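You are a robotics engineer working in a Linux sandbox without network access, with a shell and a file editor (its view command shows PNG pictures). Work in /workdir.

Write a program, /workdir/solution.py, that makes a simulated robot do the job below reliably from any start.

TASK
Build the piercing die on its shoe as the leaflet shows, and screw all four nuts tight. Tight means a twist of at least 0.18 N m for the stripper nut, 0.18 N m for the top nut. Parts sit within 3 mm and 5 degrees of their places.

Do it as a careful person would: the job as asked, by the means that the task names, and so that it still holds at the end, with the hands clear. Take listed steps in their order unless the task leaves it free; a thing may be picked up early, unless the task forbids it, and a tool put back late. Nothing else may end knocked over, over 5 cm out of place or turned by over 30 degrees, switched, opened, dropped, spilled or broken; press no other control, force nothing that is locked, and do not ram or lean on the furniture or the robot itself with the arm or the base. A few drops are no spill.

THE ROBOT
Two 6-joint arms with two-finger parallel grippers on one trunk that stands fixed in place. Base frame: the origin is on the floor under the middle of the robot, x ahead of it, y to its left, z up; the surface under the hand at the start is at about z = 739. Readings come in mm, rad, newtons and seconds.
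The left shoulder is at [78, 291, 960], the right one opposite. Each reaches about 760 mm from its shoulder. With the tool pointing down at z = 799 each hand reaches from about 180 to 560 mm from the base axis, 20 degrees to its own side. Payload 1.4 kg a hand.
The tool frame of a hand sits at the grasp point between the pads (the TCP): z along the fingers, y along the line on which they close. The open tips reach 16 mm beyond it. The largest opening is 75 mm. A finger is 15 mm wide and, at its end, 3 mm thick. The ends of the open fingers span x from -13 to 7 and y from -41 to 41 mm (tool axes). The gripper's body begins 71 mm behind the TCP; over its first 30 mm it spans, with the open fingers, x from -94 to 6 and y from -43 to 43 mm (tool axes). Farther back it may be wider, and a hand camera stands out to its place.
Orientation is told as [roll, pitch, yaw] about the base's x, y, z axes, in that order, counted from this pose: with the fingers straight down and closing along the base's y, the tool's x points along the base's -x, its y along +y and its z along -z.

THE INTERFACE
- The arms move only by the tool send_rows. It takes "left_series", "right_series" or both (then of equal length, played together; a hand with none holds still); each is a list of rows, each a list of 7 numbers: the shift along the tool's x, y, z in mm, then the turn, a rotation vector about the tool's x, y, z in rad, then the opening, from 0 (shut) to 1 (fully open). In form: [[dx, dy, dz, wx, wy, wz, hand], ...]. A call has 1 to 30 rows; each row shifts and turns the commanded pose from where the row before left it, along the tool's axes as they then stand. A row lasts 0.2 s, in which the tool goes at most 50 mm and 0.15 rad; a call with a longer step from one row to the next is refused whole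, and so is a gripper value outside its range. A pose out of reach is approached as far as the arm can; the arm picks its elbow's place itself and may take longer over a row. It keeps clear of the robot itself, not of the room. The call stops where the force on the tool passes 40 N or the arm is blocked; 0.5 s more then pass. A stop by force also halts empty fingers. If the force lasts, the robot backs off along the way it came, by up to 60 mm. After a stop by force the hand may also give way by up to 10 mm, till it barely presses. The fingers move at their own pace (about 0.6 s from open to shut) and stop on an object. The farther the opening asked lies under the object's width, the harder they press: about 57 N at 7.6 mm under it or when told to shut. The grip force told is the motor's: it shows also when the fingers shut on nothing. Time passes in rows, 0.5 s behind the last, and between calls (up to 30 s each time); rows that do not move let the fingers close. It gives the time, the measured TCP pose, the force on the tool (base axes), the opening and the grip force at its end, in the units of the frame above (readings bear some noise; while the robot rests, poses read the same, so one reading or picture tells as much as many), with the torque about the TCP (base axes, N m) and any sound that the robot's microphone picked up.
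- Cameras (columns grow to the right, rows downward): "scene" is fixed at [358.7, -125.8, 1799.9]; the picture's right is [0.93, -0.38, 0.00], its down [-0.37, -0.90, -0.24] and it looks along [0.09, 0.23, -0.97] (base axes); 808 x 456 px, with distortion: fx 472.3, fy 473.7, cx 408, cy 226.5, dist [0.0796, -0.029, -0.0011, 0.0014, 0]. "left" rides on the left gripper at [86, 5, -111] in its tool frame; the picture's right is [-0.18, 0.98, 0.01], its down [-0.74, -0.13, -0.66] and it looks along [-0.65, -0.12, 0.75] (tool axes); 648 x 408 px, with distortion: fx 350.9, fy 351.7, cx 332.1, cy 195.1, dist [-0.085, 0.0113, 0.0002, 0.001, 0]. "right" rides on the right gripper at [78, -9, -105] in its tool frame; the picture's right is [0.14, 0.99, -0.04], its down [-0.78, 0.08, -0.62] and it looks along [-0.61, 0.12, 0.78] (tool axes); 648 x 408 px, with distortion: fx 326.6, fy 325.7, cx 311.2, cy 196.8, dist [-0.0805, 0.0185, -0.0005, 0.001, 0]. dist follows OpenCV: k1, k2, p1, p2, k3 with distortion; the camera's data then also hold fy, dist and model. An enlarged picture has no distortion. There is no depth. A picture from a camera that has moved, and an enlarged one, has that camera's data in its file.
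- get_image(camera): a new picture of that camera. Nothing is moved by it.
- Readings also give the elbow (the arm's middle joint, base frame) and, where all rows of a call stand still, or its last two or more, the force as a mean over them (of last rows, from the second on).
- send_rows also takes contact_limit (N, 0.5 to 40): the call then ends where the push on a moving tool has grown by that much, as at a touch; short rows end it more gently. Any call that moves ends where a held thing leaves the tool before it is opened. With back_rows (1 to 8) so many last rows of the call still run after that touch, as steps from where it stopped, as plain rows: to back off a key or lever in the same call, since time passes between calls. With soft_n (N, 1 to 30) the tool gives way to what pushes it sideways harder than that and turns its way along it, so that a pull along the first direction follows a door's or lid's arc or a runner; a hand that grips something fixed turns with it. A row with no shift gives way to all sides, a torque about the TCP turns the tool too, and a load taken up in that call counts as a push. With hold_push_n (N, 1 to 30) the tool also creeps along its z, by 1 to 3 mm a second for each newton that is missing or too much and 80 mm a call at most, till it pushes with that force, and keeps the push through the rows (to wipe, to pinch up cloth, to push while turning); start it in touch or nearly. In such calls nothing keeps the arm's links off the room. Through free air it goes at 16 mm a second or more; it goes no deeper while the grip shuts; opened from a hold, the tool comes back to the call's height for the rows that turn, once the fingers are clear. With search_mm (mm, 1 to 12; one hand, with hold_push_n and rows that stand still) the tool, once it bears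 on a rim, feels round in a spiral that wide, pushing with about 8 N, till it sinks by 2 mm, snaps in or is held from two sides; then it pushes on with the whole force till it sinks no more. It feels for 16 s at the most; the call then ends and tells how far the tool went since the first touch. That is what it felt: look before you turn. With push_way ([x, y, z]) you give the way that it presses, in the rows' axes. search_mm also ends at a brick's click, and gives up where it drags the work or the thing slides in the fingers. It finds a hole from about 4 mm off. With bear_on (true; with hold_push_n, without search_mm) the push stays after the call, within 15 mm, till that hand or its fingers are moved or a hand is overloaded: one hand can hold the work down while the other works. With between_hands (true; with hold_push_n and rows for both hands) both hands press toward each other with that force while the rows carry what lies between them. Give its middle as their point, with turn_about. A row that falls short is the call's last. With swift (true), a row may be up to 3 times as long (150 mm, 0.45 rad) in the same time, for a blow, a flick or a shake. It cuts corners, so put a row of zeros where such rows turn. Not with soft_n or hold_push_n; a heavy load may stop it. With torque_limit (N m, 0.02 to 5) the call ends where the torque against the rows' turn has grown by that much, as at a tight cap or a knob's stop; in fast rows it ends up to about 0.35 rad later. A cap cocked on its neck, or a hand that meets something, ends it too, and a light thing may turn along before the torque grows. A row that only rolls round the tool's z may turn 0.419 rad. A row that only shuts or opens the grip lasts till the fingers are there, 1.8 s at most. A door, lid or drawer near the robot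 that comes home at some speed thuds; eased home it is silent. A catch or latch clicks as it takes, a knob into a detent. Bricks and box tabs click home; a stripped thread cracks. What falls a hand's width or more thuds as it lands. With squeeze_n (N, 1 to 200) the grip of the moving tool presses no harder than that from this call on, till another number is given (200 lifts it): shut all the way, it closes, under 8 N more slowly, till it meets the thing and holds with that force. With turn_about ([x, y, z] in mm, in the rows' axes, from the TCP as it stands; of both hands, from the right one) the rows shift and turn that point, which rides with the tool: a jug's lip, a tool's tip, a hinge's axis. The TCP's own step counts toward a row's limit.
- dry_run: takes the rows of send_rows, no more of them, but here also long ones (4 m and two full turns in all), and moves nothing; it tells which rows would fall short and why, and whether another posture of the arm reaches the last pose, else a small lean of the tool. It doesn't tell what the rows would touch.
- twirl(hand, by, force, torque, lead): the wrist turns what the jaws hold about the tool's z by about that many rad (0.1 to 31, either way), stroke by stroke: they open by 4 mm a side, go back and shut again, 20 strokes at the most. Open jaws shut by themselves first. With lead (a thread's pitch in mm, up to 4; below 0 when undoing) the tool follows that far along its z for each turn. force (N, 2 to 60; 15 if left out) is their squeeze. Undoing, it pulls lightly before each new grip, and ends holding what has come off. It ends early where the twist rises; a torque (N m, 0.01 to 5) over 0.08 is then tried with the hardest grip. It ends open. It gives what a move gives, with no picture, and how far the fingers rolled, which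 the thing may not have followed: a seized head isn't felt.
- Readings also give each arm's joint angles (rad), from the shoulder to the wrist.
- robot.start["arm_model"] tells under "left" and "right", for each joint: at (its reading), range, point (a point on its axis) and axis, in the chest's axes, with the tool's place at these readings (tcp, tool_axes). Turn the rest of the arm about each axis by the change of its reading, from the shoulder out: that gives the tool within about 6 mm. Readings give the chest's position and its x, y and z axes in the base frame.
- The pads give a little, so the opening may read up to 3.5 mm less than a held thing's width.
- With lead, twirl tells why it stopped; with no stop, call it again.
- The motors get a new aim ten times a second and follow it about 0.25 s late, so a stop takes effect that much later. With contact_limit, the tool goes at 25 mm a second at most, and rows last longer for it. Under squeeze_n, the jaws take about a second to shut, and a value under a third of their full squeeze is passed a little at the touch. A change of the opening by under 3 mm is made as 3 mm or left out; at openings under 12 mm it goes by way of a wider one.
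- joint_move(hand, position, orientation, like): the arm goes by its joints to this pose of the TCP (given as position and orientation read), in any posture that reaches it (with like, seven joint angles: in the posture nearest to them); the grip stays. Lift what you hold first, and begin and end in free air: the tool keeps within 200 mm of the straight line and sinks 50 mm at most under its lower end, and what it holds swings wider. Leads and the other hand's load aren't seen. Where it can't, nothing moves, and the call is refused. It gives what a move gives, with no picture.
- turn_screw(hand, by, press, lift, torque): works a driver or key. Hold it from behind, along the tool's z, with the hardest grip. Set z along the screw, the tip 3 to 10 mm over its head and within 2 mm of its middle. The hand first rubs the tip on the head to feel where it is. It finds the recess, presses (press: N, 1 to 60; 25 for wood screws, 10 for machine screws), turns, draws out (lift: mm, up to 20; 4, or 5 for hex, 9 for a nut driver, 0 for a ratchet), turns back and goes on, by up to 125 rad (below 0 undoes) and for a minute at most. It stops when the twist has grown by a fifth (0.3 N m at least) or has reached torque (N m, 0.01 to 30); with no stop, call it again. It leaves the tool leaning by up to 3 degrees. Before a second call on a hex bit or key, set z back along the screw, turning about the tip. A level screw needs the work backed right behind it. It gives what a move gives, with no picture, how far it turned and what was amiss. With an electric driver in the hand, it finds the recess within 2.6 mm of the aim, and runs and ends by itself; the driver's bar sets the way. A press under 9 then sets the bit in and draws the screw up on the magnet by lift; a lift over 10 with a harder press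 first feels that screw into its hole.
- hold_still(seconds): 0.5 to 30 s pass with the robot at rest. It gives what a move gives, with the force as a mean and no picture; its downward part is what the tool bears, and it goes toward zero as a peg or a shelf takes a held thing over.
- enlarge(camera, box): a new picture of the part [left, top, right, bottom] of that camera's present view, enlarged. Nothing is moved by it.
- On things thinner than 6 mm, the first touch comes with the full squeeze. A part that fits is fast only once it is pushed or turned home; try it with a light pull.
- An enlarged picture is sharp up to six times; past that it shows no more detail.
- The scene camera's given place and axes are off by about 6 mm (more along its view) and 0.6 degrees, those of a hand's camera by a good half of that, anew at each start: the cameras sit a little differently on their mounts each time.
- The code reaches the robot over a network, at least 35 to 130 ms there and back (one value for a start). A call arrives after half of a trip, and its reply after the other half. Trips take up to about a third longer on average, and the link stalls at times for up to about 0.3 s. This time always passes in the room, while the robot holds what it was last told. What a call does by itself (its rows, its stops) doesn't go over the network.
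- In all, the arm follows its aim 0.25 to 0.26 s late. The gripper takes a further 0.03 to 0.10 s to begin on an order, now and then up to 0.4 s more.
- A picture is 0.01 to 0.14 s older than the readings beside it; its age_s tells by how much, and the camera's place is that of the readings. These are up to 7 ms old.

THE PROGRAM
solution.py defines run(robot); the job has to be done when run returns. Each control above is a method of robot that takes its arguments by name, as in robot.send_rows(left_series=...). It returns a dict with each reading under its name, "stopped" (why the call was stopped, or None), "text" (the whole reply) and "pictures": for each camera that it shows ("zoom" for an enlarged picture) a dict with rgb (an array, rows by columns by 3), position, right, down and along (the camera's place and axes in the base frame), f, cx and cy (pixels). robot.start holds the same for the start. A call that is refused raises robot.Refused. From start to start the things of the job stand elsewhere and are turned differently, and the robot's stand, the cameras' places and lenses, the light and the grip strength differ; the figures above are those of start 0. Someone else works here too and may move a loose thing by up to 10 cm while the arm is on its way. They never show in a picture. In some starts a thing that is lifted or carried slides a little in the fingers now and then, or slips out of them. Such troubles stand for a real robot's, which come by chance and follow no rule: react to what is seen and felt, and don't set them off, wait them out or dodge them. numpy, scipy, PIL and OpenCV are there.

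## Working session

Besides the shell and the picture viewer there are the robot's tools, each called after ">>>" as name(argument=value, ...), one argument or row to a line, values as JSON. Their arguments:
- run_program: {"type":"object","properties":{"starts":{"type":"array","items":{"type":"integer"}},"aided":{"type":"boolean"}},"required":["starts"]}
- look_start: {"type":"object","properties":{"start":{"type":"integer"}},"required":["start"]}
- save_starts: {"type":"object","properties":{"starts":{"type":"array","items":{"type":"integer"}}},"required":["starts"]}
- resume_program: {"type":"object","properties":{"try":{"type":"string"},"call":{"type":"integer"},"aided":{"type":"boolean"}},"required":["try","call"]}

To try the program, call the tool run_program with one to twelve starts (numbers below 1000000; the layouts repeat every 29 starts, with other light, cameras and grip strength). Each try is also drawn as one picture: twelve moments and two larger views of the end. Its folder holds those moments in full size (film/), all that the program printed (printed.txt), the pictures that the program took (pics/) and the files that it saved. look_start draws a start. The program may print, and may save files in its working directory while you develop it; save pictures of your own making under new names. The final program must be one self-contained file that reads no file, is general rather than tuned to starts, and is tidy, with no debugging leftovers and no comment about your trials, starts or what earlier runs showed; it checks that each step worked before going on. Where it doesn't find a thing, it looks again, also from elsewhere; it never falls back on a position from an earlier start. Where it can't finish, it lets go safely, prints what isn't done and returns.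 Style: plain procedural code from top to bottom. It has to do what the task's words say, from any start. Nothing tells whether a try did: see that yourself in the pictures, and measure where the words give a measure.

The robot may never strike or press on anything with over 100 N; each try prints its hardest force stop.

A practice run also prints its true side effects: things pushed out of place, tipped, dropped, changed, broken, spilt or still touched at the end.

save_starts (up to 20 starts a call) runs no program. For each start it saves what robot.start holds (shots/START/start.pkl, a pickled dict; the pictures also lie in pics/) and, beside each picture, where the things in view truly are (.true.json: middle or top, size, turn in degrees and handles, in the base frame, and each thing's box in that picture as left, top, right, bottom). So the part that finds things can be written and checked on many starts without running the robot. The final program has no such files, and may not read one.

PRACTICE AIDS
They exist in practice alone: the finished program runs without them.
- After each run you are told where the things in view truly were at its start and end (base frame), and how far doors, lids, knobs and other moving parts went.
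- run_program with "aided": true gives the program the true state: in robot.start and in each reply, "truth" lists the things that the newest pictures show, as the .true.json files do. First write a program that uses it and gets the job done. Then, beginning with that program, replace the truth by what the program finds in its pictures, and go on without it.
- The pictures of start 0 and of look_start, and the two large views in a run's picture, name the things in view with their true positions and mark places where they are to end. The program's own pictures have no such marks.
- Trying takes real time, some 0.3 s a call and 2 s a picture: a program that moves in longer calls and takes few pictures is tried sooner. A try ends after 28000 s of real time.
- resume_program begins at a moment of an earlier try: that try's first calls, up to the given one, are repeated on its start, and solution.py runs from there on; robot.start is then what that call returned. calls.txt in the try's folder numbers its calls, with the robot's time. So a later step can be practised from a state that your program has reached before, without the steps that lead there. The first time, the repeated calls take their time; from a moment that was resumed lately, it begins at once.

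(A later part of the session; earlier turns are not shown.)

```bash
cd /workdir && cat src/70_handle.py
```

```text
# --------------------------------------------------------- handling parts

SWINGS = (0, -.12, .12, -.25, .25)      # by how much a part may have swung between the pads


def steer(arm, goal, tolerance=1.5, tries=3):
    """Brings the tool itself, not only its aim, to a goal nearby; gives how far off it stays."""
    for attempt in range(tries):
        miss = difference(arm.pose, goal)
        if length(miss[:3]) < tolerance and length(miss[3:]) < .012 * tolerance or attempt and length(arm.force) > 25:
            break
        glide(arm, stepped(arm.aim, miss * (.7 if attempt else 1)))
    return length(difference(arm.pose, goal)[:3])


def lower(arm, distance, step=4.):
    glide(arm, shifted(arm.aim, -distance * UP), step, rest=2)


def push_of(arm):
    return arm.force[2] - arm.tare


def ease(arm, force):
    """Takes back the push on the work till it is at most that."""
    for _ in range(4):
        if push_of(arm) > force:
            lower(arm, -max(2, (push_of(arm) - force + 2) / 1.5))


def rise_clear(arm):
    """Draws the fingers straight up till they are over all that stands near them."""
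    tip = carry(arm.aim, TIP)
    tops = [top_of(thing) for thing in world.things if length((middle_of(thing) - tip)[:2]) < thing.shape.radius + 40]
    glide(arm, within_reach(arm, shifted(arm.aim, (max(tops + [tip[2]]) + 20 - tip[2]) * UP)))


def let_go(arm, gap=7.):
    arm.held = None
    ease(arm, 5)
    set_grip(arm, arm.width + gap)


def clear_enough(fit, thing):
    """Whether a fit shows the thing; bright rods mirror their surroundings and show less of their outline."""
    return fit.count > 12 and fit.share > (.22 if thing.kind in RACKS else .38)


def best_fit(view, thing, spread, reach, shifts=()):
    """Seeks a thing near its expected pose, also at the given shifts from it, and fits its edges.
    A plate that fits poorly may be off by one of its holes, so it is tried further along, too.
    """
    starts = [search_picture(view, thing, reach, depths=[depth]) for depth in ((1, .97, 1.03) if reach > 10 else (1,))]
    starts += [shifted(thing.pose, shift) for shift in shifts]
    found = max((fit_thing([view], thing, spread, start=start) for start in starts), key=lambda fit: fit.share)
    if thing.shape.radius > 40 and found.share < .55:
        expected, centre, needed = thing.pose, found.pose, max(found.share + .12, .5)
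        for along in np.array([-24, -12, 12, 24]) * world.scale:
            thing.pose = centre @ frame([along, 0, 0])
            other = fit_thing([view], thing, spread, start=search_picture(view, thing, 6))
            if other.share > max(needed, found.share) and other.count > .7 * found.count:
                found = other
        thing.pose = expected
    return found


def locate(arm, thing, reach):
    """Measures a thing that lies free. Its lean is known, though a long thing shows the camera's."""
    view = look_at(arm, thing, box_corners(thing, reach + 2))
    if thing.kind in RACKS and lean_of(thing.pose) > .6:        # it mirrors the bench along its edges
        if match_patch(view, thing, reach, (0, -.2, .2)) < .3:
            raise Missing(thing)
        return
    sway = .015 if thing.shape.radius > 40 else 1e-4
    found = best_fit(view, thing, [reach, reach, 3, sway, sway, .1], reach)
    if not clear_enough(found, thing):
        raise Missing(thing)
    thing.pose = turned(found.pose, difference(found.pose, thing.pose)[3:] * [1, 1, 0])


def grip_part(grasp):
    """Brings the fingers round a part by sight and shuts them; if that fails, they are drawn up open."""
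    arm, thing = grasp.arm, grasp.thing
    park(other_arm(arm))
    over = top_of(thing) - carry(thing.pose @ grasp.frame, TIP)[2]
    arm.grip = grasp.opening
    travel(arm, shifted(thing.pose @ grasp.frame, (over + 30) * UP))
    try:
        for reach, height in ((22, over + 5), (5, 0)):
            locate(arm, thing, reach)
            steer(arm, within_reach(arm, shifted(thing.pose @ grasp.frame, height * UP)), 2.5)
        with suppress(Missing):
            locate(arm, thing, 5)
        if steer(arm, thing.pose @ grasp.frame, 1.4, 8) > 3:
            raise Unfinished('the fingers do not get round the %s' % thing.kind)
        hold = inverse(arm.pose) @ thing.pose
        set_grip(arm, 0, squeeze_n=200)
        if not -5 < arm.opening - grasp.width < 2 or arm.opening < .5 * grasp.width:
            raise Missing(thing)
    except (Missing, Unfinished):
        set_grip(arm, grasp.opening)
        rise_clear(arm)
        raise
    arm.held, arm.hold, arm.width, arm.tare = thing, between_pads(hold, grasp), grasp.width, 0.


def lift_part(arm):
    glide(arm, shifted(arm.aim, lift_for(arm.held) * UP), 8, rest=2)
    check_hold(arm)


def between_pads(hold, grasp):
    """A part's pose in the tool's frame once the pads have closed on it and lined it up."""
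    point = carry(grasp.frame, TIP)
    normal = hold[:3, :3] @ grasp.frame[:3, 1]
    hold = turned(hold, np.cross(normal, [0, 1, 0]), carry(hold, point))
    return shifted(hold, [0, -carry(hold, point)[1], 0])


def eye_of(arm):
    return (arm.pose @ arm.mount)[:3, 3]


def hold_at(arm, pose):
    arm.hold, arm.held.pose = inverse(arm.pose) @ pose, pose


def pads_of(arm):
    return arm.pose @ frame([0, 0, 12])


def check_hold(arm, free=True):
    """Looks at the held part and takes note where it has slid or swung in the fingers; more widely if it hangs free."""
    thing, expected, pads = arm.held, arm.held.pose, pads_of(arm)
    sliding = free and thing.shape.plain and lean_of(expected) < .5     # a long rod can slide far along its axis
    corners = box_corners(thing, 8)
    view = look_at(arm, thing, np.vstack([corners, corners - 25 * sliding * UP]))
    about = level(pads) if sliding else pads
    found = fit_thing([view], thing, [.7, .7, .7 + 3 * sliding, .01, .015, .01], start=search_picture(view, thing, 4 if free else 1.5), about=about)
    slides = [(slid, 0) for slid in (-7, 7, 14, 21, 28, 35) if sliding]
    for slid, swung in slides + [(0, swung) for swung in SWINGS if thing.shape.dangles or free and found.share < .55]:
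        thing.pose = turned(expected @ frame(-slid * UP), swung * pads[:3, 1], pads[:3, 3])
        spread = [.7, .7, 4, .01, .03, .01] if slid else [2, .7, 2, .02, .06, .02]
        other = fit_thing([view], thing, spread, start=search_picture(view, thing, 4 if slid else 9), about=about)
        if other.share > found.share + .06 and other.count > .7 * found.count:
            found = other
    thing.pose = expected
    if clear_enough(found, thing) and edge_shift(view, thing, found.pose) > .4:
        sight = unit(pads[:3, 3] - eye_of(arm))
        doubtful = sight * [1, 1, not sliding]
        slid = carry(found.pose @ inverse(expected), pads[:3, 3]) - pads[:3, 3]
        hold_at(arm, shifted(found.pose, -(.8 if free else 1) * (slid @ doubtful) / (sight @ doubtful) * sight))


def side_view(arm, known, sought):
    """A picture of two things from the other hand, its pose set right by the known one; None if that hand doesn't see it."""
    if other_arm(arm).watching:
        view = look(other_arm(arm), np.vstack([box_corners(known, 12), box_corners(sought, 12)]))
        view.hands.append((arm.pose, arm.opening))
        found = best_fit(view, known, [15, 15, 15, .02, .02, .02], 20)
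        if clear_enough(found, known):
            view.pose = known.pose @ inverse(found.pose) @ view.pose
            return view


def cross_check_hold(arm, base):
    """Measures the held part against the die with the cameras of both hands; tells whether that worked."""
    thing, expected, pads = arm.held, arm.held.pose, pads_of(arm)
    side = side_view(arm, base, thing)
    if not side:
        return False
    views = [look_at(arm, thing, box_corners(thing, 8)), prepared(side, thing.kind, length(middle_of(thing) - side.pose[:3, 3]))]
    fits = []
    for swung in SWINGS:
        thing.pose = turned(expected, swung * pads[:3, 1], pads[:3, 3])
        fits.append(fit_thing(views, thing, [3, 1, 3, .03, .1, .03], (5, 3, 1.5, .8), about=pads))
    found = max(fits, key=lambda fit: (fit.share - .3) * fit.count)
    hold_at(arm, found.pose if clear_enough(found, thing) else expected)
    return clear_enough(found, thing)


def cross_sight_die(arm, base):
    """Measures the die against the held part that hides it, with the other hand's camera."""
    side = side_view(arm, arm.held, base)
    if side:
        move_die(base, level(base.pose))
        away = unit((middle_of(base) - side.pose[:3, 3]) * [1, 1, 0])
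        found = best_fit(side, base, [10, 10, 3, .008, .008, .02], 18, np.outer(np.arange(-12, 13, 4), away))
        if clear_enough(found, base):
            move_die(base, found.pose)


def set_down(arm, goal):
    """Lowers the held part onto the bench till it bears, and lets go."""
    thing = arm.held
    park(other_arm(arm))
    lowest = carry(goal @ inverse(thing.pose), box_corners(thing))[:, 2].min()
    travel(arm, shifted(goal @ inverse(arm.hold), (world.table + 14 - lowest) * UP))
    lower(arm, 3)
    arm.tare = arm.force[2]
    for _ in range(9):
        if push_of(arm) < 5:
            lower(arm, 4)
    check_hold(arm)
    if lean_of(thing.pose) < .2:
        hold_at(arm, level(thing.pose))
    let_go(arm, 18)
    rise_clear(arm)


def sight_die(arm, base, reach=7., sway=.006):
    """Measures the part that the next one goes on, and with it all that is built so far; tells whether it shows."""
    start, fits = level(base.pose), []
    view = look(arm, box_corners(base, reach + 2))
    for yaw in (0, -.07, .07, -.14, .14, -.21) if reach > 10 else (0,):
        if not any(fit.share > .55 for fit in fits):
            move_die(base, turned(start, yaw * UP))
            fits.append(best_fit(view, base, [reach, reach, 3, sway, sway, .004 * reach], reach))
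    found = max(fits, key=lambda fit: fit.share)
    move_die(base, found.pose if clear_enough(found, base) else start)
    return clear_enough(found, base)


def reach_die(arm, base, goal):
    """Takes the hand to a pose, given as a function, from which it sees the die; seeks the die if it does not."""
    for _ in range(2):
        travel(arm, goal())
        if sight_die(arm, base, 18):
            return
        find_die(base, arm)
    raise Unfinished('the %s does not show from the hand' % base.kind)


def approach(arm, base, entry):
    """Carries the held part over its place, by way of a stop at the side if it hides the die."""
    over = lambda: shifted(level(base.pose) @ entry @ inverse(arm.hold), 18 * UP)
    aside = 60 * (arm.held.shape.radius > 40) * np.sign(over()[:3, 1] @ (SHOULDERS[arm.hand] - over()[:3, 3]))
    park(other_arm(arm))
    reach_die(arm, base, lambda: over() @ frame([0, aside, 0]))
    check_hold(arm)
    if aside:
        glide(arm, stepped(over(), difference(arm.pose, arm.aim)), 10)


def post_watcher(worker, place):
    arm = other_arm(worker)
    lookout = best_lookout(arm, worker, place)
    if lookout is not None:
        with suppress(Unfinished):
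            travel(arm, lookout)
            arm.watching = True


def peck(arm, line, top, bottom, sway):
    """Lifts the part to a height on a line and sets it down along it, taking up the arm's slack from one side."""
    side = sway * np.cross(UP, unit((line[:3, 3] - SHOULDERS[arm.hand]) * [1, 1, 0]))
    lifted = shifted(arm.aim, max(0, line[2, 3] + top - 2 - arm.aim[2, 3]) * UP)
    path = [arm.aim, lifted, shifted(line, top * UP + side), shifted(line, (top - 4) * UP), shifted(line, bottom * UP)]
    play(arm, paced(path, 6, .1), 2)


def hides_die(thing):
    return thing.shape.radius > 60


def miss_of(arm, base, seat, free=False):
    """The move that would take the held part to its seat, by sight. With one camera, some doubt stays along its line of sight."""
    arm.doubt = 0.
    if hides_die(arm.held):
        check_hold(arm, free)
        cross_sight_die(arm, base)
    else:
        if not sight_die(arm, base):
            ease(arm, 6)
            if not sight_die(arm, base, 18, .02):
                raise Unfinished('the %s is out of sight' % base.kind)
        if not cross_check_hold(arm, base):
            check_hold(arm, free)
            arm.doubt = 4.
    return difference(arm.held.pose, base.pose @ seat)


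def on_axis(arm, miss):
    """A miss, with the doubt along the line of sight used to bring the part as near to its axis as may be."""
    sight = unit(arm.held.pose[:3, 3] - eye_of(arm))
    return miss[:3] - np.clip(miss[:2] @ sight[:2] / (sight[:2] @ sight[:2] + .01), -arm.doubt, arm.doubt) * sight


def bear_down(arm, force, floor):
    """Lowers the hand till it pushes with a force; down to the floor, a height of the tool, the way should be free."""
    for _ in range(14):
        if push_of(arm) > force or arm.force[2] > 32 or arm.pose[2, 3] < floor - 12:
            break
        way = max(arm.pose[2, 3] - floor + 2, (force + 2 - push_of(arm)) / 1.8)
        lower(arm, np.clip(way, 2, 3 + (32 - max(push_of(arm), arm.force[2])) / 4))


def push_home(arm, base, seat, step):
    """Slides the held part down to its seat, no harder than it takes; gives what it still misses."""
    for force in sorted({min(step.push, limit) for limit in (10, 18, 28)}):
        if push_of(arm) < force - 3 or force == step.push:
            bear_down(arm, force, (base.pose @ seat @ inverse(arm.hold))[2, 3])
            ease(arm, 22)
            miss = miss_of(arm, base, seat)
            if -on_axis(arm, miss)[2] < step.slack:
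                break
    return miss


def press_on_top(arm, thing, goal, force):
    """Presses a part that was just let go home with the finger tips, following it down to its goal if it has slid there."""
    lower(arm, carry(arm.aim, TIP)[2] - top_of(thing) - 12, 8)
    set_grip(arm, arm.width / 2)
    arm.tare = arm.force[2]
    bear_down(arm, force, arm.pose[2, 3] - 12 + (goal - thing.pose)[2, 3])
    ease(arm, 12)
    if arm.opening > arm.width / 2 + 2:
        let_go(arm)


def work_in(arm, base, seat, entry, step):
    """Sets the held part on its place again and again, corrected by sight and ever more widely, and slides it down
    wherever it sinks in. A nut is only set on the middle of its stud. Tells whether it worked.
    """
    thing, nut, dangles = arm.held, step.kind.endswith('nut'), arm.held.shape.dangles
    touch = 3 if dangles else min(step.push, 10)
    line = stepped(base.pose @ seat @ inverse(arm.hold), difference(arm.pose, arm.aim))
    miss = difference(thing.pose, base.pose @ seat)
    if -miss[2] > entry + 4:
        peck(arm, line, entry + 16, entry + 7, 3)
        arm.tare = arm.force[2]
        miss = miss_of(arm, base, seat, True)
        line = shifted(line, (miss[2] + entry + 7) * UP)
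    ledge = -miss[2] if -miss[2] < entry - 6 else entry
    depth, stalls = max(touch / 2, 3), 0
    for attempt in range(20):
        inside = ledge < entry
        gain = max(.4, 1 / (1 + attempt / 2), 1 - 2.5 / (length(miss[:2]) + .1))
        turn = gain * miss[3:] * [.5, .5, 0 if thing.shape.circular else 1]
        shift = gain * miss[:3] * [1, 1, 0] / max(1, inside * length(miss[:2]) / 2)
        line = shifted(turned(line, turn, carry(line, arm.hold[:3, 3])), shift)
        way = np.array([np.cos(2.4 * attempt), np.sin(2.4 * attempt), 0])
        scatter = (not inside and not nut) * .6 * np.sqrt(max(attempt - 2, 0)) * way
        rocked = turned(line, inside * .012 * (attempt % 3) * way, carry(line, arm.hold[:3, 3]) + (entry - ledge) * UP)
        hold = arm.hold
        peck(arm, shifted(rocked, scatter), ledge + (5 if inside else 8), ledge - depth, 0 if inside else 3)
        depth = min(depth + np.clip((touch - push_of(arm)) / 3, -2, 2), touch + 3)
        if push_of(arm) < touch - 3.5 and not dangles:
            lower(arm, 3)
        miss = miss_of(arm, base, seat)
        aside, height = length(on_axis(arm, miss)[:2]), -on_axis(arm, miss)[2]
        sunk = entry - max(height, -miss[2])
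        if aside > 6 or lean_of(thing.pose) > .45:
            break
        if nut and length(miss[:2]) < 1.2 and push_of(arm) > 3 and abs(miss[2] + entry) < 2.5:
            return True
        if not nut and (sunk > 4 or aside < 2 and (inside or sunk > 1.7)):
            miss = push_home(arm, base, seat, step)
            height = -on_axis(arm, miss)[2]
            if height < step.slack + min(.25 * stalls, 1.5):
                return True
            ledge, stalls = height if height < entry - 6 else entry, stalls + 1
        if dangles:
            line = line @ hold @ inverse(arm.hold)
            miss[3:] = difference(arm.pose @ hold, base.pose @ seat)[3:]
        sight = thing.pose[:3, 3] - eye_of(arm)
        slide = miss[:3] - on_axis(arm, miss) if ledge < entry else (push_of(arm) > 2.5) * (miss[2] + entry - .3) * sight / sight[2]
        slide *= min(1, arm.doubt / (length(slide) + 1e-6))
        hold_at(arm, shifted(thing.pose, .5 * slide))
        miss[:3] += scatter - .75 * slide
    return False


def insert(arm, base, seat, entry, step):
    """Takes the held part over its place and works it in, afresh from above if that goes wrong.
    Where one camera is not enough, the other hand looks on from the side.
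    """
    thing = arm.held
    for attempt in range(6 if thing.kind in RACKS else 3):
        if attempt or length(difference(thing.pose, base.pose @ seat)[:2]) > 4:
            lift_part(arm)
            approach(arm, base, seat @ frame(entry * UP))
        if attempt == 1 or step.watched:
            post_watcher(arm, (middle_of(base) + middle_of(thing)) / 2)
        with suppress(Unfinished):
            if work_in(arm, base, seat, entry, step):
                return
    raise Unfinished('the %s does not go onto its place' % thing.kind)


def height_on_axis(arm, thing, base, seat, highest):
    """Looks at the die and for a free part on the axis of its seat; gives how high over the seat it is."""
    for reach in (7, 18):
        if sight_die(arm, base, reach):
            thing.pose = base.pose @ seat
            corners = box_corners(thing, 8)
            view = look_at(arm, thing, np.vstack([corners, corners + highest * UP]))
            fits = [fit_thing([view], thing, [.1, .1, 30, .01, .01, .1], (2, 1.2, .8), shifted(thing.pose, rise * UP))
                    for rise in np.arange(0, highest + 1, 3)]
            found = max(fits, key=lambda fit: (fit.share - .2) * fit.count)
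            offset = (inverse(thing.pose) @ found.pose)[:3, 3]
            if clear_enough(found, thing) and length(offset[:2]) < 2.5:
                thing.pose = found.pose
                return offset[2]
    raise Missing(thing)


def look_closely(arm, base, place, height):
    """Looks at a place on the die from another side than the hand has been on, and measures the die; gives the hand."""
    arm = view_over(place, height, .3, arm, .9 if arm else 0)
    if not sight_die(arm, base, 14):
        find_die(base, arm)
    return arm


def inspect(arm, thing, base, seat, entry):
    """Makes sure that a part that was let go is home. The higher its top, the less exactly that shows."""
    top = carry(base.pose @ seat, thing.shape.top * world.scale * UP)
    place = (top + carry(base.pose, [.4 * seat[0, 3], 0, solids_of(base)[0, 6]])) / 2
    limit = 2.3 + ((top[2] - base.pose[2, 3]) / 70) ** 2 + thing.shape.pitch
    look_closely(arm, base, place, 55 + top[2] - place[2])
    with suppress(Missing):
        if height_on_axis(arm, thing, base, seat, 9) < limit:
            return
    if height_on_axis(arm, thing, base, seat, entry + 3) > limit:
        raise Unfinished('the %s does not go home' % thing.kind)


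# -------------------------------------------------------------------- nuts

PITCH = 1.
TIGHT = .28


def swing(arm, nut, angle, sink=0., pace=.2):
    """Turns the hand about a nut's axis."""
    axis = nut.pose[:3, 3] + (arm.aim - arm.pose)[:3, 3]
    parts = gentle(3 + int(abs(angle) / pace))
    play(arm, [shifted(turned(arm.aim, part * angle * UP, axis), -part * sink * UP) for part in parts], 1, swift=True)


def nut_on_stud(kind, base, seat):
    """The nut that a close look shows on a stud already, or None."""
    for nut in loose(kind):
        if lies_on_die(nut):
            locate(look_closely(None, base, middle_of(nut), 70), nut, 22)
            if any(length(difference(nut.pose, other.pose)[:2]) < 9 for other in fitted(kind)):
                raise Missing(nut)
            if length(difference(nut.pose, base.pose @ seat)[:2]) < 9:
                return nut


def start_nut(arm, base, seat, entry, step):
    """Sets the held nut on its stud and turns it till it holds against a light pull."""
    nut = arm.held
    for _ in range(6):
        insert(arm, base, seat, entry, step)
        park(other_arm(arm))
        angles = np.arange(.1, 2.6, .1)
        poses = np.array([turned(arm.pose, -angle * UP, nut.pose[:3, 3]) for angle in angles])
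        sweep = max(.8, .1 * np.cumprod(np.isfinite(pose_costs(arm, poses, arm.width, 0, obstacles(nut)))).sum() - .1)
        swing(arm, nut, -min(sweep, 1.6), pace=.12)
        lower(arm, -3 - max(0, push_of(arm)) / 1.5)
        miss = np.zeros(3)      # in doubt the nut stays, as the die might come up with it
        with suppress(Unfinished):
            miss = on_axis(arm, miss_of(arm, base, seat))
        if -miss[2] < entry + 1.2 and length(miss[:2]) < 4:
            lower(arm, 3)
            return
    raise Unfinished('the %s does not take its thread' % nut.kind)


def stroke(arm, nut, sweep, squeeze, pace):
    """Grips a nut, turns it clockwise and lets go; gives the twist at the end."""
    set_grip(arm, 0, 1, squeeze_n=squeeze)
    if abs(arm.opening - arm.width + 1) < 4:
        swing(arm, nut, -sweep, PITCH * sweep / (2 * np.pi), pace)
    twist = arm.torque[2]
    set_grip(arm, arm.width + 10, 1)
    return twist


def screw_down(nut, base, seat, entry):
    """Runs a started nut down to its seat with a light grip and tightens it with a hard one; gives the hand that did it."""
    nut.pose = shifted(base.pose @ seat, (entry - 1) * UP)
    plan = best_strokes(nut)
    if plan.sweep < .6:
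        raise Unfinished('there is no room to turn the %s' % nut.kind)
    arm, height, twists = plan.arm, entry - 1, []
    park(other_arm(arm))
    arm.width = nut.shape.grips[0][3] * world.scale
    start = lambda: shifted(plan.frame, carry(base.pose @ seat, height * UP))
    reach_die(arm, base, lambda: shifted(start(), 25 * UP))
    set_grip(arm, arm.width + 10)
    steer(arm, shifted(start(), 15 * UP), 2)
    snug = False
    try:
        for _ in range(int(60 / plan.sweep) + 14):
            seen = height_on_axis(arm, nut, base, seat, entry + 2)
            height = np.clip(height + (.3 if twists else .8) * (seen - height), 0, entry)
            steer(arm, turned(start(), snug * (.7 - plan.sweep) * UP, nut.pose[:3, 3]), 2.2)
            if arm.force[2] > 13:
                raise Unfinished('the fingers do not get round the %s' % nut.kind)
            twist = stroke(arm, nut, .55, 60, .08) if snug else stroke(arm, nut, plan.sweep, 30, .2)
            twists.append(twist)
            twist -= np.clip(np.median(twists), 0, .08)
            if snug and twist > TIGHT and seen < 3:
                return arm
            height = max(0, height - (not snug) * PITCH * plan.sweep / (2 * np.pi))
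            snug = twist > .1 or seen < 1 and not snug
            back = (yaw_of(start()) - yaw_of(arm.pose) + .5) % (2 * np.pi) - .5
            swing(arm, nut, back + snug * (.7 - plan.sweep), pace=.25)
    finally:
        rise_clear(arm)
    raise Unfinished('the %s does not come tight' % nut.kind)
```

```bash
cd /workdir && cat src/60_plan.py src/80_job.py
```

```text
# ---------------------------------------------------------- choosing grasps

TILTS = np.radians(np.arange(-45, 61, 5))
YAWS = np.radians(np.arange(0, 360, 10))
HALF_TURN = upright((0, 0, 0), np.pi)


def grasp_frames(grip):
    """The tool's poses in a part's frame for one of its grips, by yaw and tilt."""
    x, y, height, _, closing = grip
    yaws = YAWS if closing is None else [closing, closing + np.pi]
    tilted = np.array([frame(axes=tool_axes(0, tilt)) @ frame(-TIP - [6 * np.sin(tilt), 0, 0]) for tilt in TILTS])
    return np.array([upright(np.array([x, y, height]) * world.scale, yaw) for yaw in yaws])[:, None] @ tilted


def lies_on_die(thing):
    return beside(carry(inverse(world.shoe.pose), middle_of(thing)), solids_of(world.shoe)[0]) < 5


def off_bench(points):
    """How far points lie outside the stretch of bench on which the parts were laid out."""
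    return (points @ PRISM_FACES[:16].T - world.bench).max(-1)


def pose_costs(arm, poses, opening, rise, things):
    """How awkward each pose is, and the same one higher by rise; infinite where it cannot be taken."""
    margin = np.minimum(joint_margin(arm, poses), joint_margin(arm, shifted(poses, rise * UP)))
    room, far_room, overhang = np.zeros((3, *margin.shape))
    balls = hand_points(arm, opening)
    body, fingers = balls[balls[:, 3] > 0], balls[balls[:, 3] == 0]
    usable = (margin > .015) & (poses[..., 2, :3] @ TIP + poses[..., 2, 3] > world.table - .5)
    far_room[usable] = clearance(poses[usable], body, things)
    usable = far_room > 0
    room[usable] = clearance(shifted(poses[usable], 3 * UP), fingers, things, bench=False)
    points = body[:, :3] @ poses[usable][:, :3, :3].transpose(0, 2, 1) + poses[usable][:, None, :3, 3]
    overhang[usable] = ((off_bench(points) + body[:, 3] - .6 * (points[..., 2] - world.table)) * (points[..., 0] > 300)).max(1)
    costs = 6 * np.exp(-margin / .07) + 10 * np.exp(-room / 2.5) + 6 * np.exp(-far_room / 6) + np.clip(overhang / 15 - 3, 0, 4)
    return np.where(room > .5, costs + world.variety * world.chance.random(costs.shape), np.inf)


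def blind_costs(arm, poses, place, things):
    """How badly other things hide a place from the hand's camera, at each pose."""
    sights = unit((poses @ arm.mount)[..., :3, 3] - place).reshape(-1, 3)
    lines = np.array([frame(place, np.outer(sight, UP)) for sight in sights])
    room = clearance(lines, np.outer(np.arange(16, 90, 3), [0, 0, 1, 0]), things, bench=False)
    return np.clip(1.5 - room / 2, 0, 3).reshape(poses.shape[:-2])


def clockwise_room(costs):
    """How far the hand can turn clockwise from each yaw."""
    free = np.array([np.roll(costs < 9, count, 0) for count in range(len(YAWS))])
    return np.cumprod(free, 0)[1:].sum(0) * YAWS[1]


def lift_for(thing):
    """How far a part is drawn straight up when it is taken."""
    return 37 if thing.kind in ('guide pillar', 'headed punch') else 15


def best_grasp(thing, goal, rise, fetching=False):
    """The hand and grasp with which a thing is best taken to a goal and lowered onto it by rise, or None."""
    best = None
    form = thing.shape
    for rank, grip in enumerate(form.grips + form.handles * fetching):
        frames = grasp_frames(grip)
        width = grip[3] * world.scale
        opening = min(FULL_OPENING, width + 18)
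        for arm in arms.values():
            taking = pose_costs(arm, thing.pose @ frames, opening, lift_for(thing), world.things) + min(rank, 1)
            taking += 6 * (TILTS - .1) ** 2 + world.variety * world.chance.random()
            if not fetching:
                steepness = unit((frames[0] @ arm.mount)[:, :3, 3])[:, 2]       # a flat view does not show the fit well
                taking += np.where(TILTS > -.2, np.exp((.55 - steepness) / .075), np.inf)
            for end in [] if np.isinf(taking).all() else [goal] if form.circular else [goal, goal @ HALF_TURN]:
                giving = pose_costs(arm, end @ frames, width + 3, rise, obstacles(thing))
                if not fetching:
                    giving += blind_costs(arm, shifted(end @ frames, (rise - 12) * UP), end[:3, 3] + (rise - 12) * UP, obstacles(thing))
                if thing.kind.endswith('nut') and not fetching:
                    sweep = clockwise_room(giving)
                    giving = np.where(sweep > 1, giving + 8 * np.exp(-sweep), np.inf)
                total = giving + (taking.min(0) if form.circular else taking)
                give, tilt = np.unravel_index(total.argmin(), total.shape)
                hold = frames[taking[:, tilt].argmin() if form.circular else give, tilt]
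                if total.min() < (best.cost if best else np.inf):
                    best = Record(cost=total.min(), arm=arm, thing=thing, frame=hold, width=width, opening=opening,
                                  goal=end @ frames[give, tilt] @ inverse(hold))
    return best


def best_strokes(nut):
    """The hand, its pose from the nut's foot and the sweep with which a nut is best turned."""
    grip = nut.shape.grips[0]
    frames = grasp_frames(grip)
    plans = []
    for arm in arms.values():
        costs = pose_costs(arm, shifted(frames, nut.pose[:3, 3] - 6 * UP), grip[3] * world.scale + 9, 22, obstacles(nut))
        sweeps = clockwise_room(costs)
        worth = sweeps - 3 * (TILTS - .15) ** 2
        best = np.unravel_index(worth.argmax(), worth.shape)
        plans.append(Record(worth=worth[best], arm=arm, frame=frames[best], sweep=sweeps[best]))
    return max(plans, key=lambda plan: plan.worth)


def best_lookout(arm, worker, place):
    """A pose from which a free hand sees a place across the working hand's line of sight, well clear of that arm; or None."""
    stations = np.array([(tilt, height) for tilt in (.3, .45, .6, .75) for height in (110, 150, 190, 230)])
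    poses = np.array([upright(place, yaw) for yaw in YAWS])[:, None] @ [viewpoint(arm, np.zeros(3), 0, *station) for station in stations]
    turns = abs(wrapped(YAWS - yaw_of(worker.pose)))
    costs = pose_costs(arm, poses, FULL_OPENING, 0, world.things) + 5 * (turns[:, None] - 1.4) ** 2 + 8 * (stations[:, 0] - .7) ** 2
    costs += length(poses[..., :3, 3] - place) / 80 + np.maximum(220 - poses[..., 0, 3], 0) / 20
    for index in np.argsort(costs, None)[:np.isfinite(costs).sum()]:
        pose = poses.reshape(-1, 4, 4)[index]
        if all(arm_gap({arm.hand: passed, worker.hand: worker.pose}) > 45 for passed in joint_line(arm, [pose, arm.aim], .2)):
            return pose


def free_spots(thing, radius=0.):
    """Upright poses on the bench at which a thing, or a disc of that radius, keeps clear of all others, and their room."""
    long, wide, corner = np.maximum(solids_of(thing)[0, 2:5], radius)
    places = np.array([(x, y, world.table) for x in range(280, 560, 20) for y in range(-340, 350, 20)])
    places = places[off_bench(places) < 10 - long / 3]
    poses = np.array([upright(place, yaw) for place in places for yaw in YAWS[:1 if thing.shape.circular or radius else 18:3]])
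    rim = np.vstack([outline(0, 0, long * part, wide * part, corner * part, 0, 8)[0] for part in (1, .5)])
    room = clearance(poses, np.c_[rim, np.zeros(len(rim))], obstacles(thing), bench=False)
    return poses[room > 8], room[room > 8]


def best_spot(arm):
    """Where the held part is best put down."""
    spots, room = free_spots(arm.held)
    turns = np.array([upright((0, 0, 0), yaw) for yaw in YAWS[::6 if arm.held.shape.circular else 18]])
    poses = spots[:, None] @ turns
    costs = pose_costs(arm, poses @ inverse(arm.hold), arm.width + 18, 15, obstacles(arm.held))
    costs += ((length(spots[:, :2, 3] - [370, 0]) - 6 * room) / 50)[:, None]
    if np.isinf(costs).all():
        raise Unfinished('there is no room to put the %s down' % arm.held.kind)
    return poses[np.unravel_index(costs.argmin(), costs.shape)]


def best_relay(thing, goal, rise):
    """A grasp that takes a thing to a free spot from which it can be taken to its goal, or None."""
    spots, room = free_spots(thing)
    costs = length(spots[:, :2, 3] - [370, 0]) - 6 * room + 40 * abs(spots[:, 1, 0])
    start, best = thing.pose, None
    for _ in range(25):
        if not np.isfinite(costs).any() or best and best.cost < 14:
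            break
        spot = spots[costs.argmin()]
        costs[(length(spots[:, :2, 3] - spot[:2, 3]) < 50) & (spots[:, 0, 0] == spot[0, 0])] = np.inf
        first = best_grasp(thing, spot, 15, True)
        thing.pose = spot
        second = first and best_grasp(thing, goal, rise)
        thing.pose = start
        if second and (not best or first.cost + second.cost < best.cost):
            first.cost += second.cost
            best = first
    return best


def best_tumble(thing, goal, rise):
    """A grasp that gives a fallen part a quarter turn toward upright, or else takes it to where that can be done; or None.
    A part that dangles would not stand on the bench, so that grasp takes it straight to its goal.
    """
    waist, width = np.array(thing.shape.waist) * world.scale
    tall, upside_down, straight = thing.shape.top > 30, lean_of(thing.pose) > 2.4, thing.shape.dangles
    opening = min(FULL_OPENING, width + 18)
    point = carry(thing.pose, waist * UP)
    height = point[2] - box_corners(thing)[:, 2].min()
    frames = shifted(grasp_frames((0, 0, 0, 0, 0))[0], -min(width / 3, height - 2.5) * UP)
    yaws = YAWS if upside_down else yaw_of(thing.pose) + np.array([0, np.pi])
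    takes = np.array([upright(point, yaw) for yaw in yaws])[:, None] @ frames
    spots = np.array([spot @ upright((0, 0, 0), yaw) for spot in free_spots(thing, 15 + waist / 2)[0][::3] for yaw in YAWS[::3]])
    ends = np.array([upright(goal[:3, 3] + 8 * UP, yaw) for yaw in YAWS]) if straight else spots
    gives = shifted(ends[:, None] @ frames, (max(waist, width / 2 * upside_down) + 3) * UP)
    moves = shifted(spots[:, None] @ frames, (height + 3) * UP)
    leans = np.arctan2(thing.pose[0, 2] * np.cos(yaws) + thing.pose[1, 2] * np.sin(yaws), thing.pose[2, 2])
    left = abs(abs(wrapped(leans[:, None, None] + TILTS[:, None] - TILTS)) - upside_down * np.pi / 2)
    left = np.where(left < (.05 if tall else .28 if upside_down else .45), 12 * left + 16 * np.maximum(TILTS[:, None], 0) ** 2, np.inf)
    if straight:
        left += np.where(TILTS > 0, 30 * TILTS, np.inf)
    giving, moving = ([pose_costs(arm, poses, opening, way, obstacles(thing)) + length(poses[..., :2, 3] - [400, 0]) / 100
                       for arm in arms.values()] for poses, way in ((gives, rise if straight else 15), (moves, 15)))
    later = np.min([(there[:, :, None] + after.min(0) + left[:, None]).min((2, 3)) for there, after in zip(moving, giving)], 0)
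    later = np.minimum(later, np.roll(later[::-1].reshape(len(yaws), -1, 12), 6, 2).reshape(later.shape))       # or from its other end
    plans = []
    for arm, there, after in zip(arms.values(), moving, giving):
        taking = pose_costs(arm, takes, opening, 15, world.things)
        total = taking[:, :, None] + after.min(0) + left
        yaw, first, last = np.unravel_index(total.argmin(), total.shape)
        plans.append((total.min(), arm, takes[yaw, first], gives[after[:, last].argmin(), last], straight))
        total = taking[:, None] + there + later[:, :, None] + 6 * TILTS ** 2 + 5
        yaw, spot, tilt = np.unravel_index(total.argmin(), total.shape)
        plans.append((total.min(), arm, takes[yaw, tilt], moves[spot, tilt], False))
    cost, arm, take, give, final = min(plans, key=lambda plan: plan[0])
    if np.isfinite(cost):
        end = give @ inverse(take) @ thing.pose
        return Record(cost=cost, arm=arm, thing=thing, frame=inverse(thing.pose) @ take, width=width, opening=opening, final=final,
                      start=thing.pose, goal=upright(goal[:3, 3], yaw_of(end)) if final else end)


def best_righting(thing, goal, rise):
    """The best tumble for a fallen part, or None. A plain part may be stood on either end."""
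    tumbles = []
    for _ in range(1 + thing.shape.plain if thing.shape.waist else 0):
        thing.pose = turned(thing.pose, np.pi * thing.shape.plain * UP, middle_of(thing))
        tumbles.append(best_tumble(thing, goal, rise))
    best = min(filter(None, tumbles), key=lambda tumble: tumble.cost, default=None)
    if best:
        thing.pose = best.start
    return best

# ----------------------------------------------------------------- the job

def shift_part(grasp):
    grip_part(grasp)
    lift_part(grasp.arm)
    set_down(grasp.arm, grasp.goal)


def choose_grasp(kind, goal, rise):
    """The best grasp on a loose part of a kind; one that has fallen over is first stood up, one that lies awkwardly brought nearer."""
    for thing in loose(kind):
        if lean_of(thing.pose) > .6:
            tumble = best_righting(thing, goal, rise)
            if not tumble:
                world.things = obstacles(thing)
                raise Unfinished('a fallen %s cannot be stood up' % kind)
            if tumble.final:
                return tumble
            shift_part(tumble)
            raise Missing(thing)
    for _ in range(3):
        things = list(filter(lies_on_die, loose(kind))) or loose(kind)
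        grasps = [grasp for grasp in (best_grasp(thing, goal, rise) for thing in things) if grasp]
        best = min(grasps, key=lambda grasp: grasp.cost, default=None)
        if best and best.cost < 9 + world.variety:
            break
        relays = [grasp for grasp in (best_relay(thing, goal, rise) for thing in things) if grasp]
        relay = min(relays, key=lambda grasp: grasp.cost, default=None)
        if not relay or best and best.cost < relay.cost + (10 if kind in RACKS else 3):
            break
        shift_part(relay)
        best = None
    if not best:
        raise Unfinished('no %s can be reached' % kind)
    return best


def place_part(step, base, home, entry):
    """Takes a part to its place on the die and lets go; gives the hand, the part and its seat."""
    grasp = choose_grasp(step.kind, shifted(level(base.pose) @ home, step.short * UP), entry - step.short + 14)
    arm, thing, goal = grasp.arm, grasp.thing, inverse(level(base.pose)) @ grasp.goal
    grip_part(grasp)
    try:
        (start_nut if step.kind.endswith('nut') else insert)(arm, base, goal, entry - step.short, step)
        let_go(arm)
        if step.short:
            press_on_top(arm, thing, base.pose @ goal, step.push)
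    except Missing:
        if length(difference(thing.pose, base.pose @ goal)[:2]) > 10:
            raise
        let_go(arm)
    rise_clear(arm)
    return arm, thing, shifted(goal, -step.short * UP)


def fit_part(step, place):
    """Puts a part in its place, screws it tight if it is a nut, and checks that it is home."""
    base, nut = fitted(step.base)[0], step.kind.endswith('nut')
    home = frame(np.array([place, 0, step.home]) * world.scale)
    entry = (step.entry - step.home) * world.scale
    started = nut and nut_on_stud(step.kind, base, home)
    arm, thing, seat = (None, started, home) if started else place_part(step, base, home, entry)
    if nut:
        arm = screw_down(thing, base, seat, entry)
    inspect(arm, thing, base, seat, entry)
    thing.seat = base.seat @ seat


def empty_hands():
    for arm in arms.values():
        if arm.held:
            set_down(arm, best_spot(arm))


def build(step, place):
    """Fits a part, seeking it when it is lost and trying in other ways when that fails."""
    lost, failures, trouble = None, 0, Unfinished('the %s keeps getting lost' % step.kind)
    for _ in range(24):
        world.variety = min(2. * failures, 4.)
        try:
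            empty_hands()
            if lacking(step.kind) and (lost or not loose(step.kind)):
                seek(step.kind, lost)
            lost = None
            return fit_part(step._replace(push=28) if failures >= 2 and step.slack else step, place)
        except Missing as missing:
            lost = missing.args[0]
            world.things = obstacles(lost)
            failures += .2
        except (Unfinished, cv2.error, np.linalg.LinAlgError) as failure:
            trouble, failures = Unfinished(failure), failures + 1
            if failures > 5:
                break
    raise trouble


def run(robot):
    start_up(robot)
    try:
        get_bearings()
        survey()
        for step in STEPS:
            base = fitted(step.base)[0]
            for place in sorted(step.places, key=lambda x: -carry(base.pose, [x, 0, 0])[0]):
                build(step, place)
        print('The die is built and its four nuts are tight.')
    except (Unfinished, robot.Refused) as trouble:
        left = ['%d x %s' % (len(step.places) - len(fitted(step.kind)), step.kind) for step in STEPS if len(fitted(step.kind)) < len(step.places)]
        print('Stopped because %s. Not fitted: %s.' % (trouble, ', '.join(left)))
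    with suppress(Unfinished, Missing, robot.Refused):
        empty_hands()
    for arm in arms.values():
        with suppress(Unfinished, Missing, robot.Refused):
            park(arm)
```

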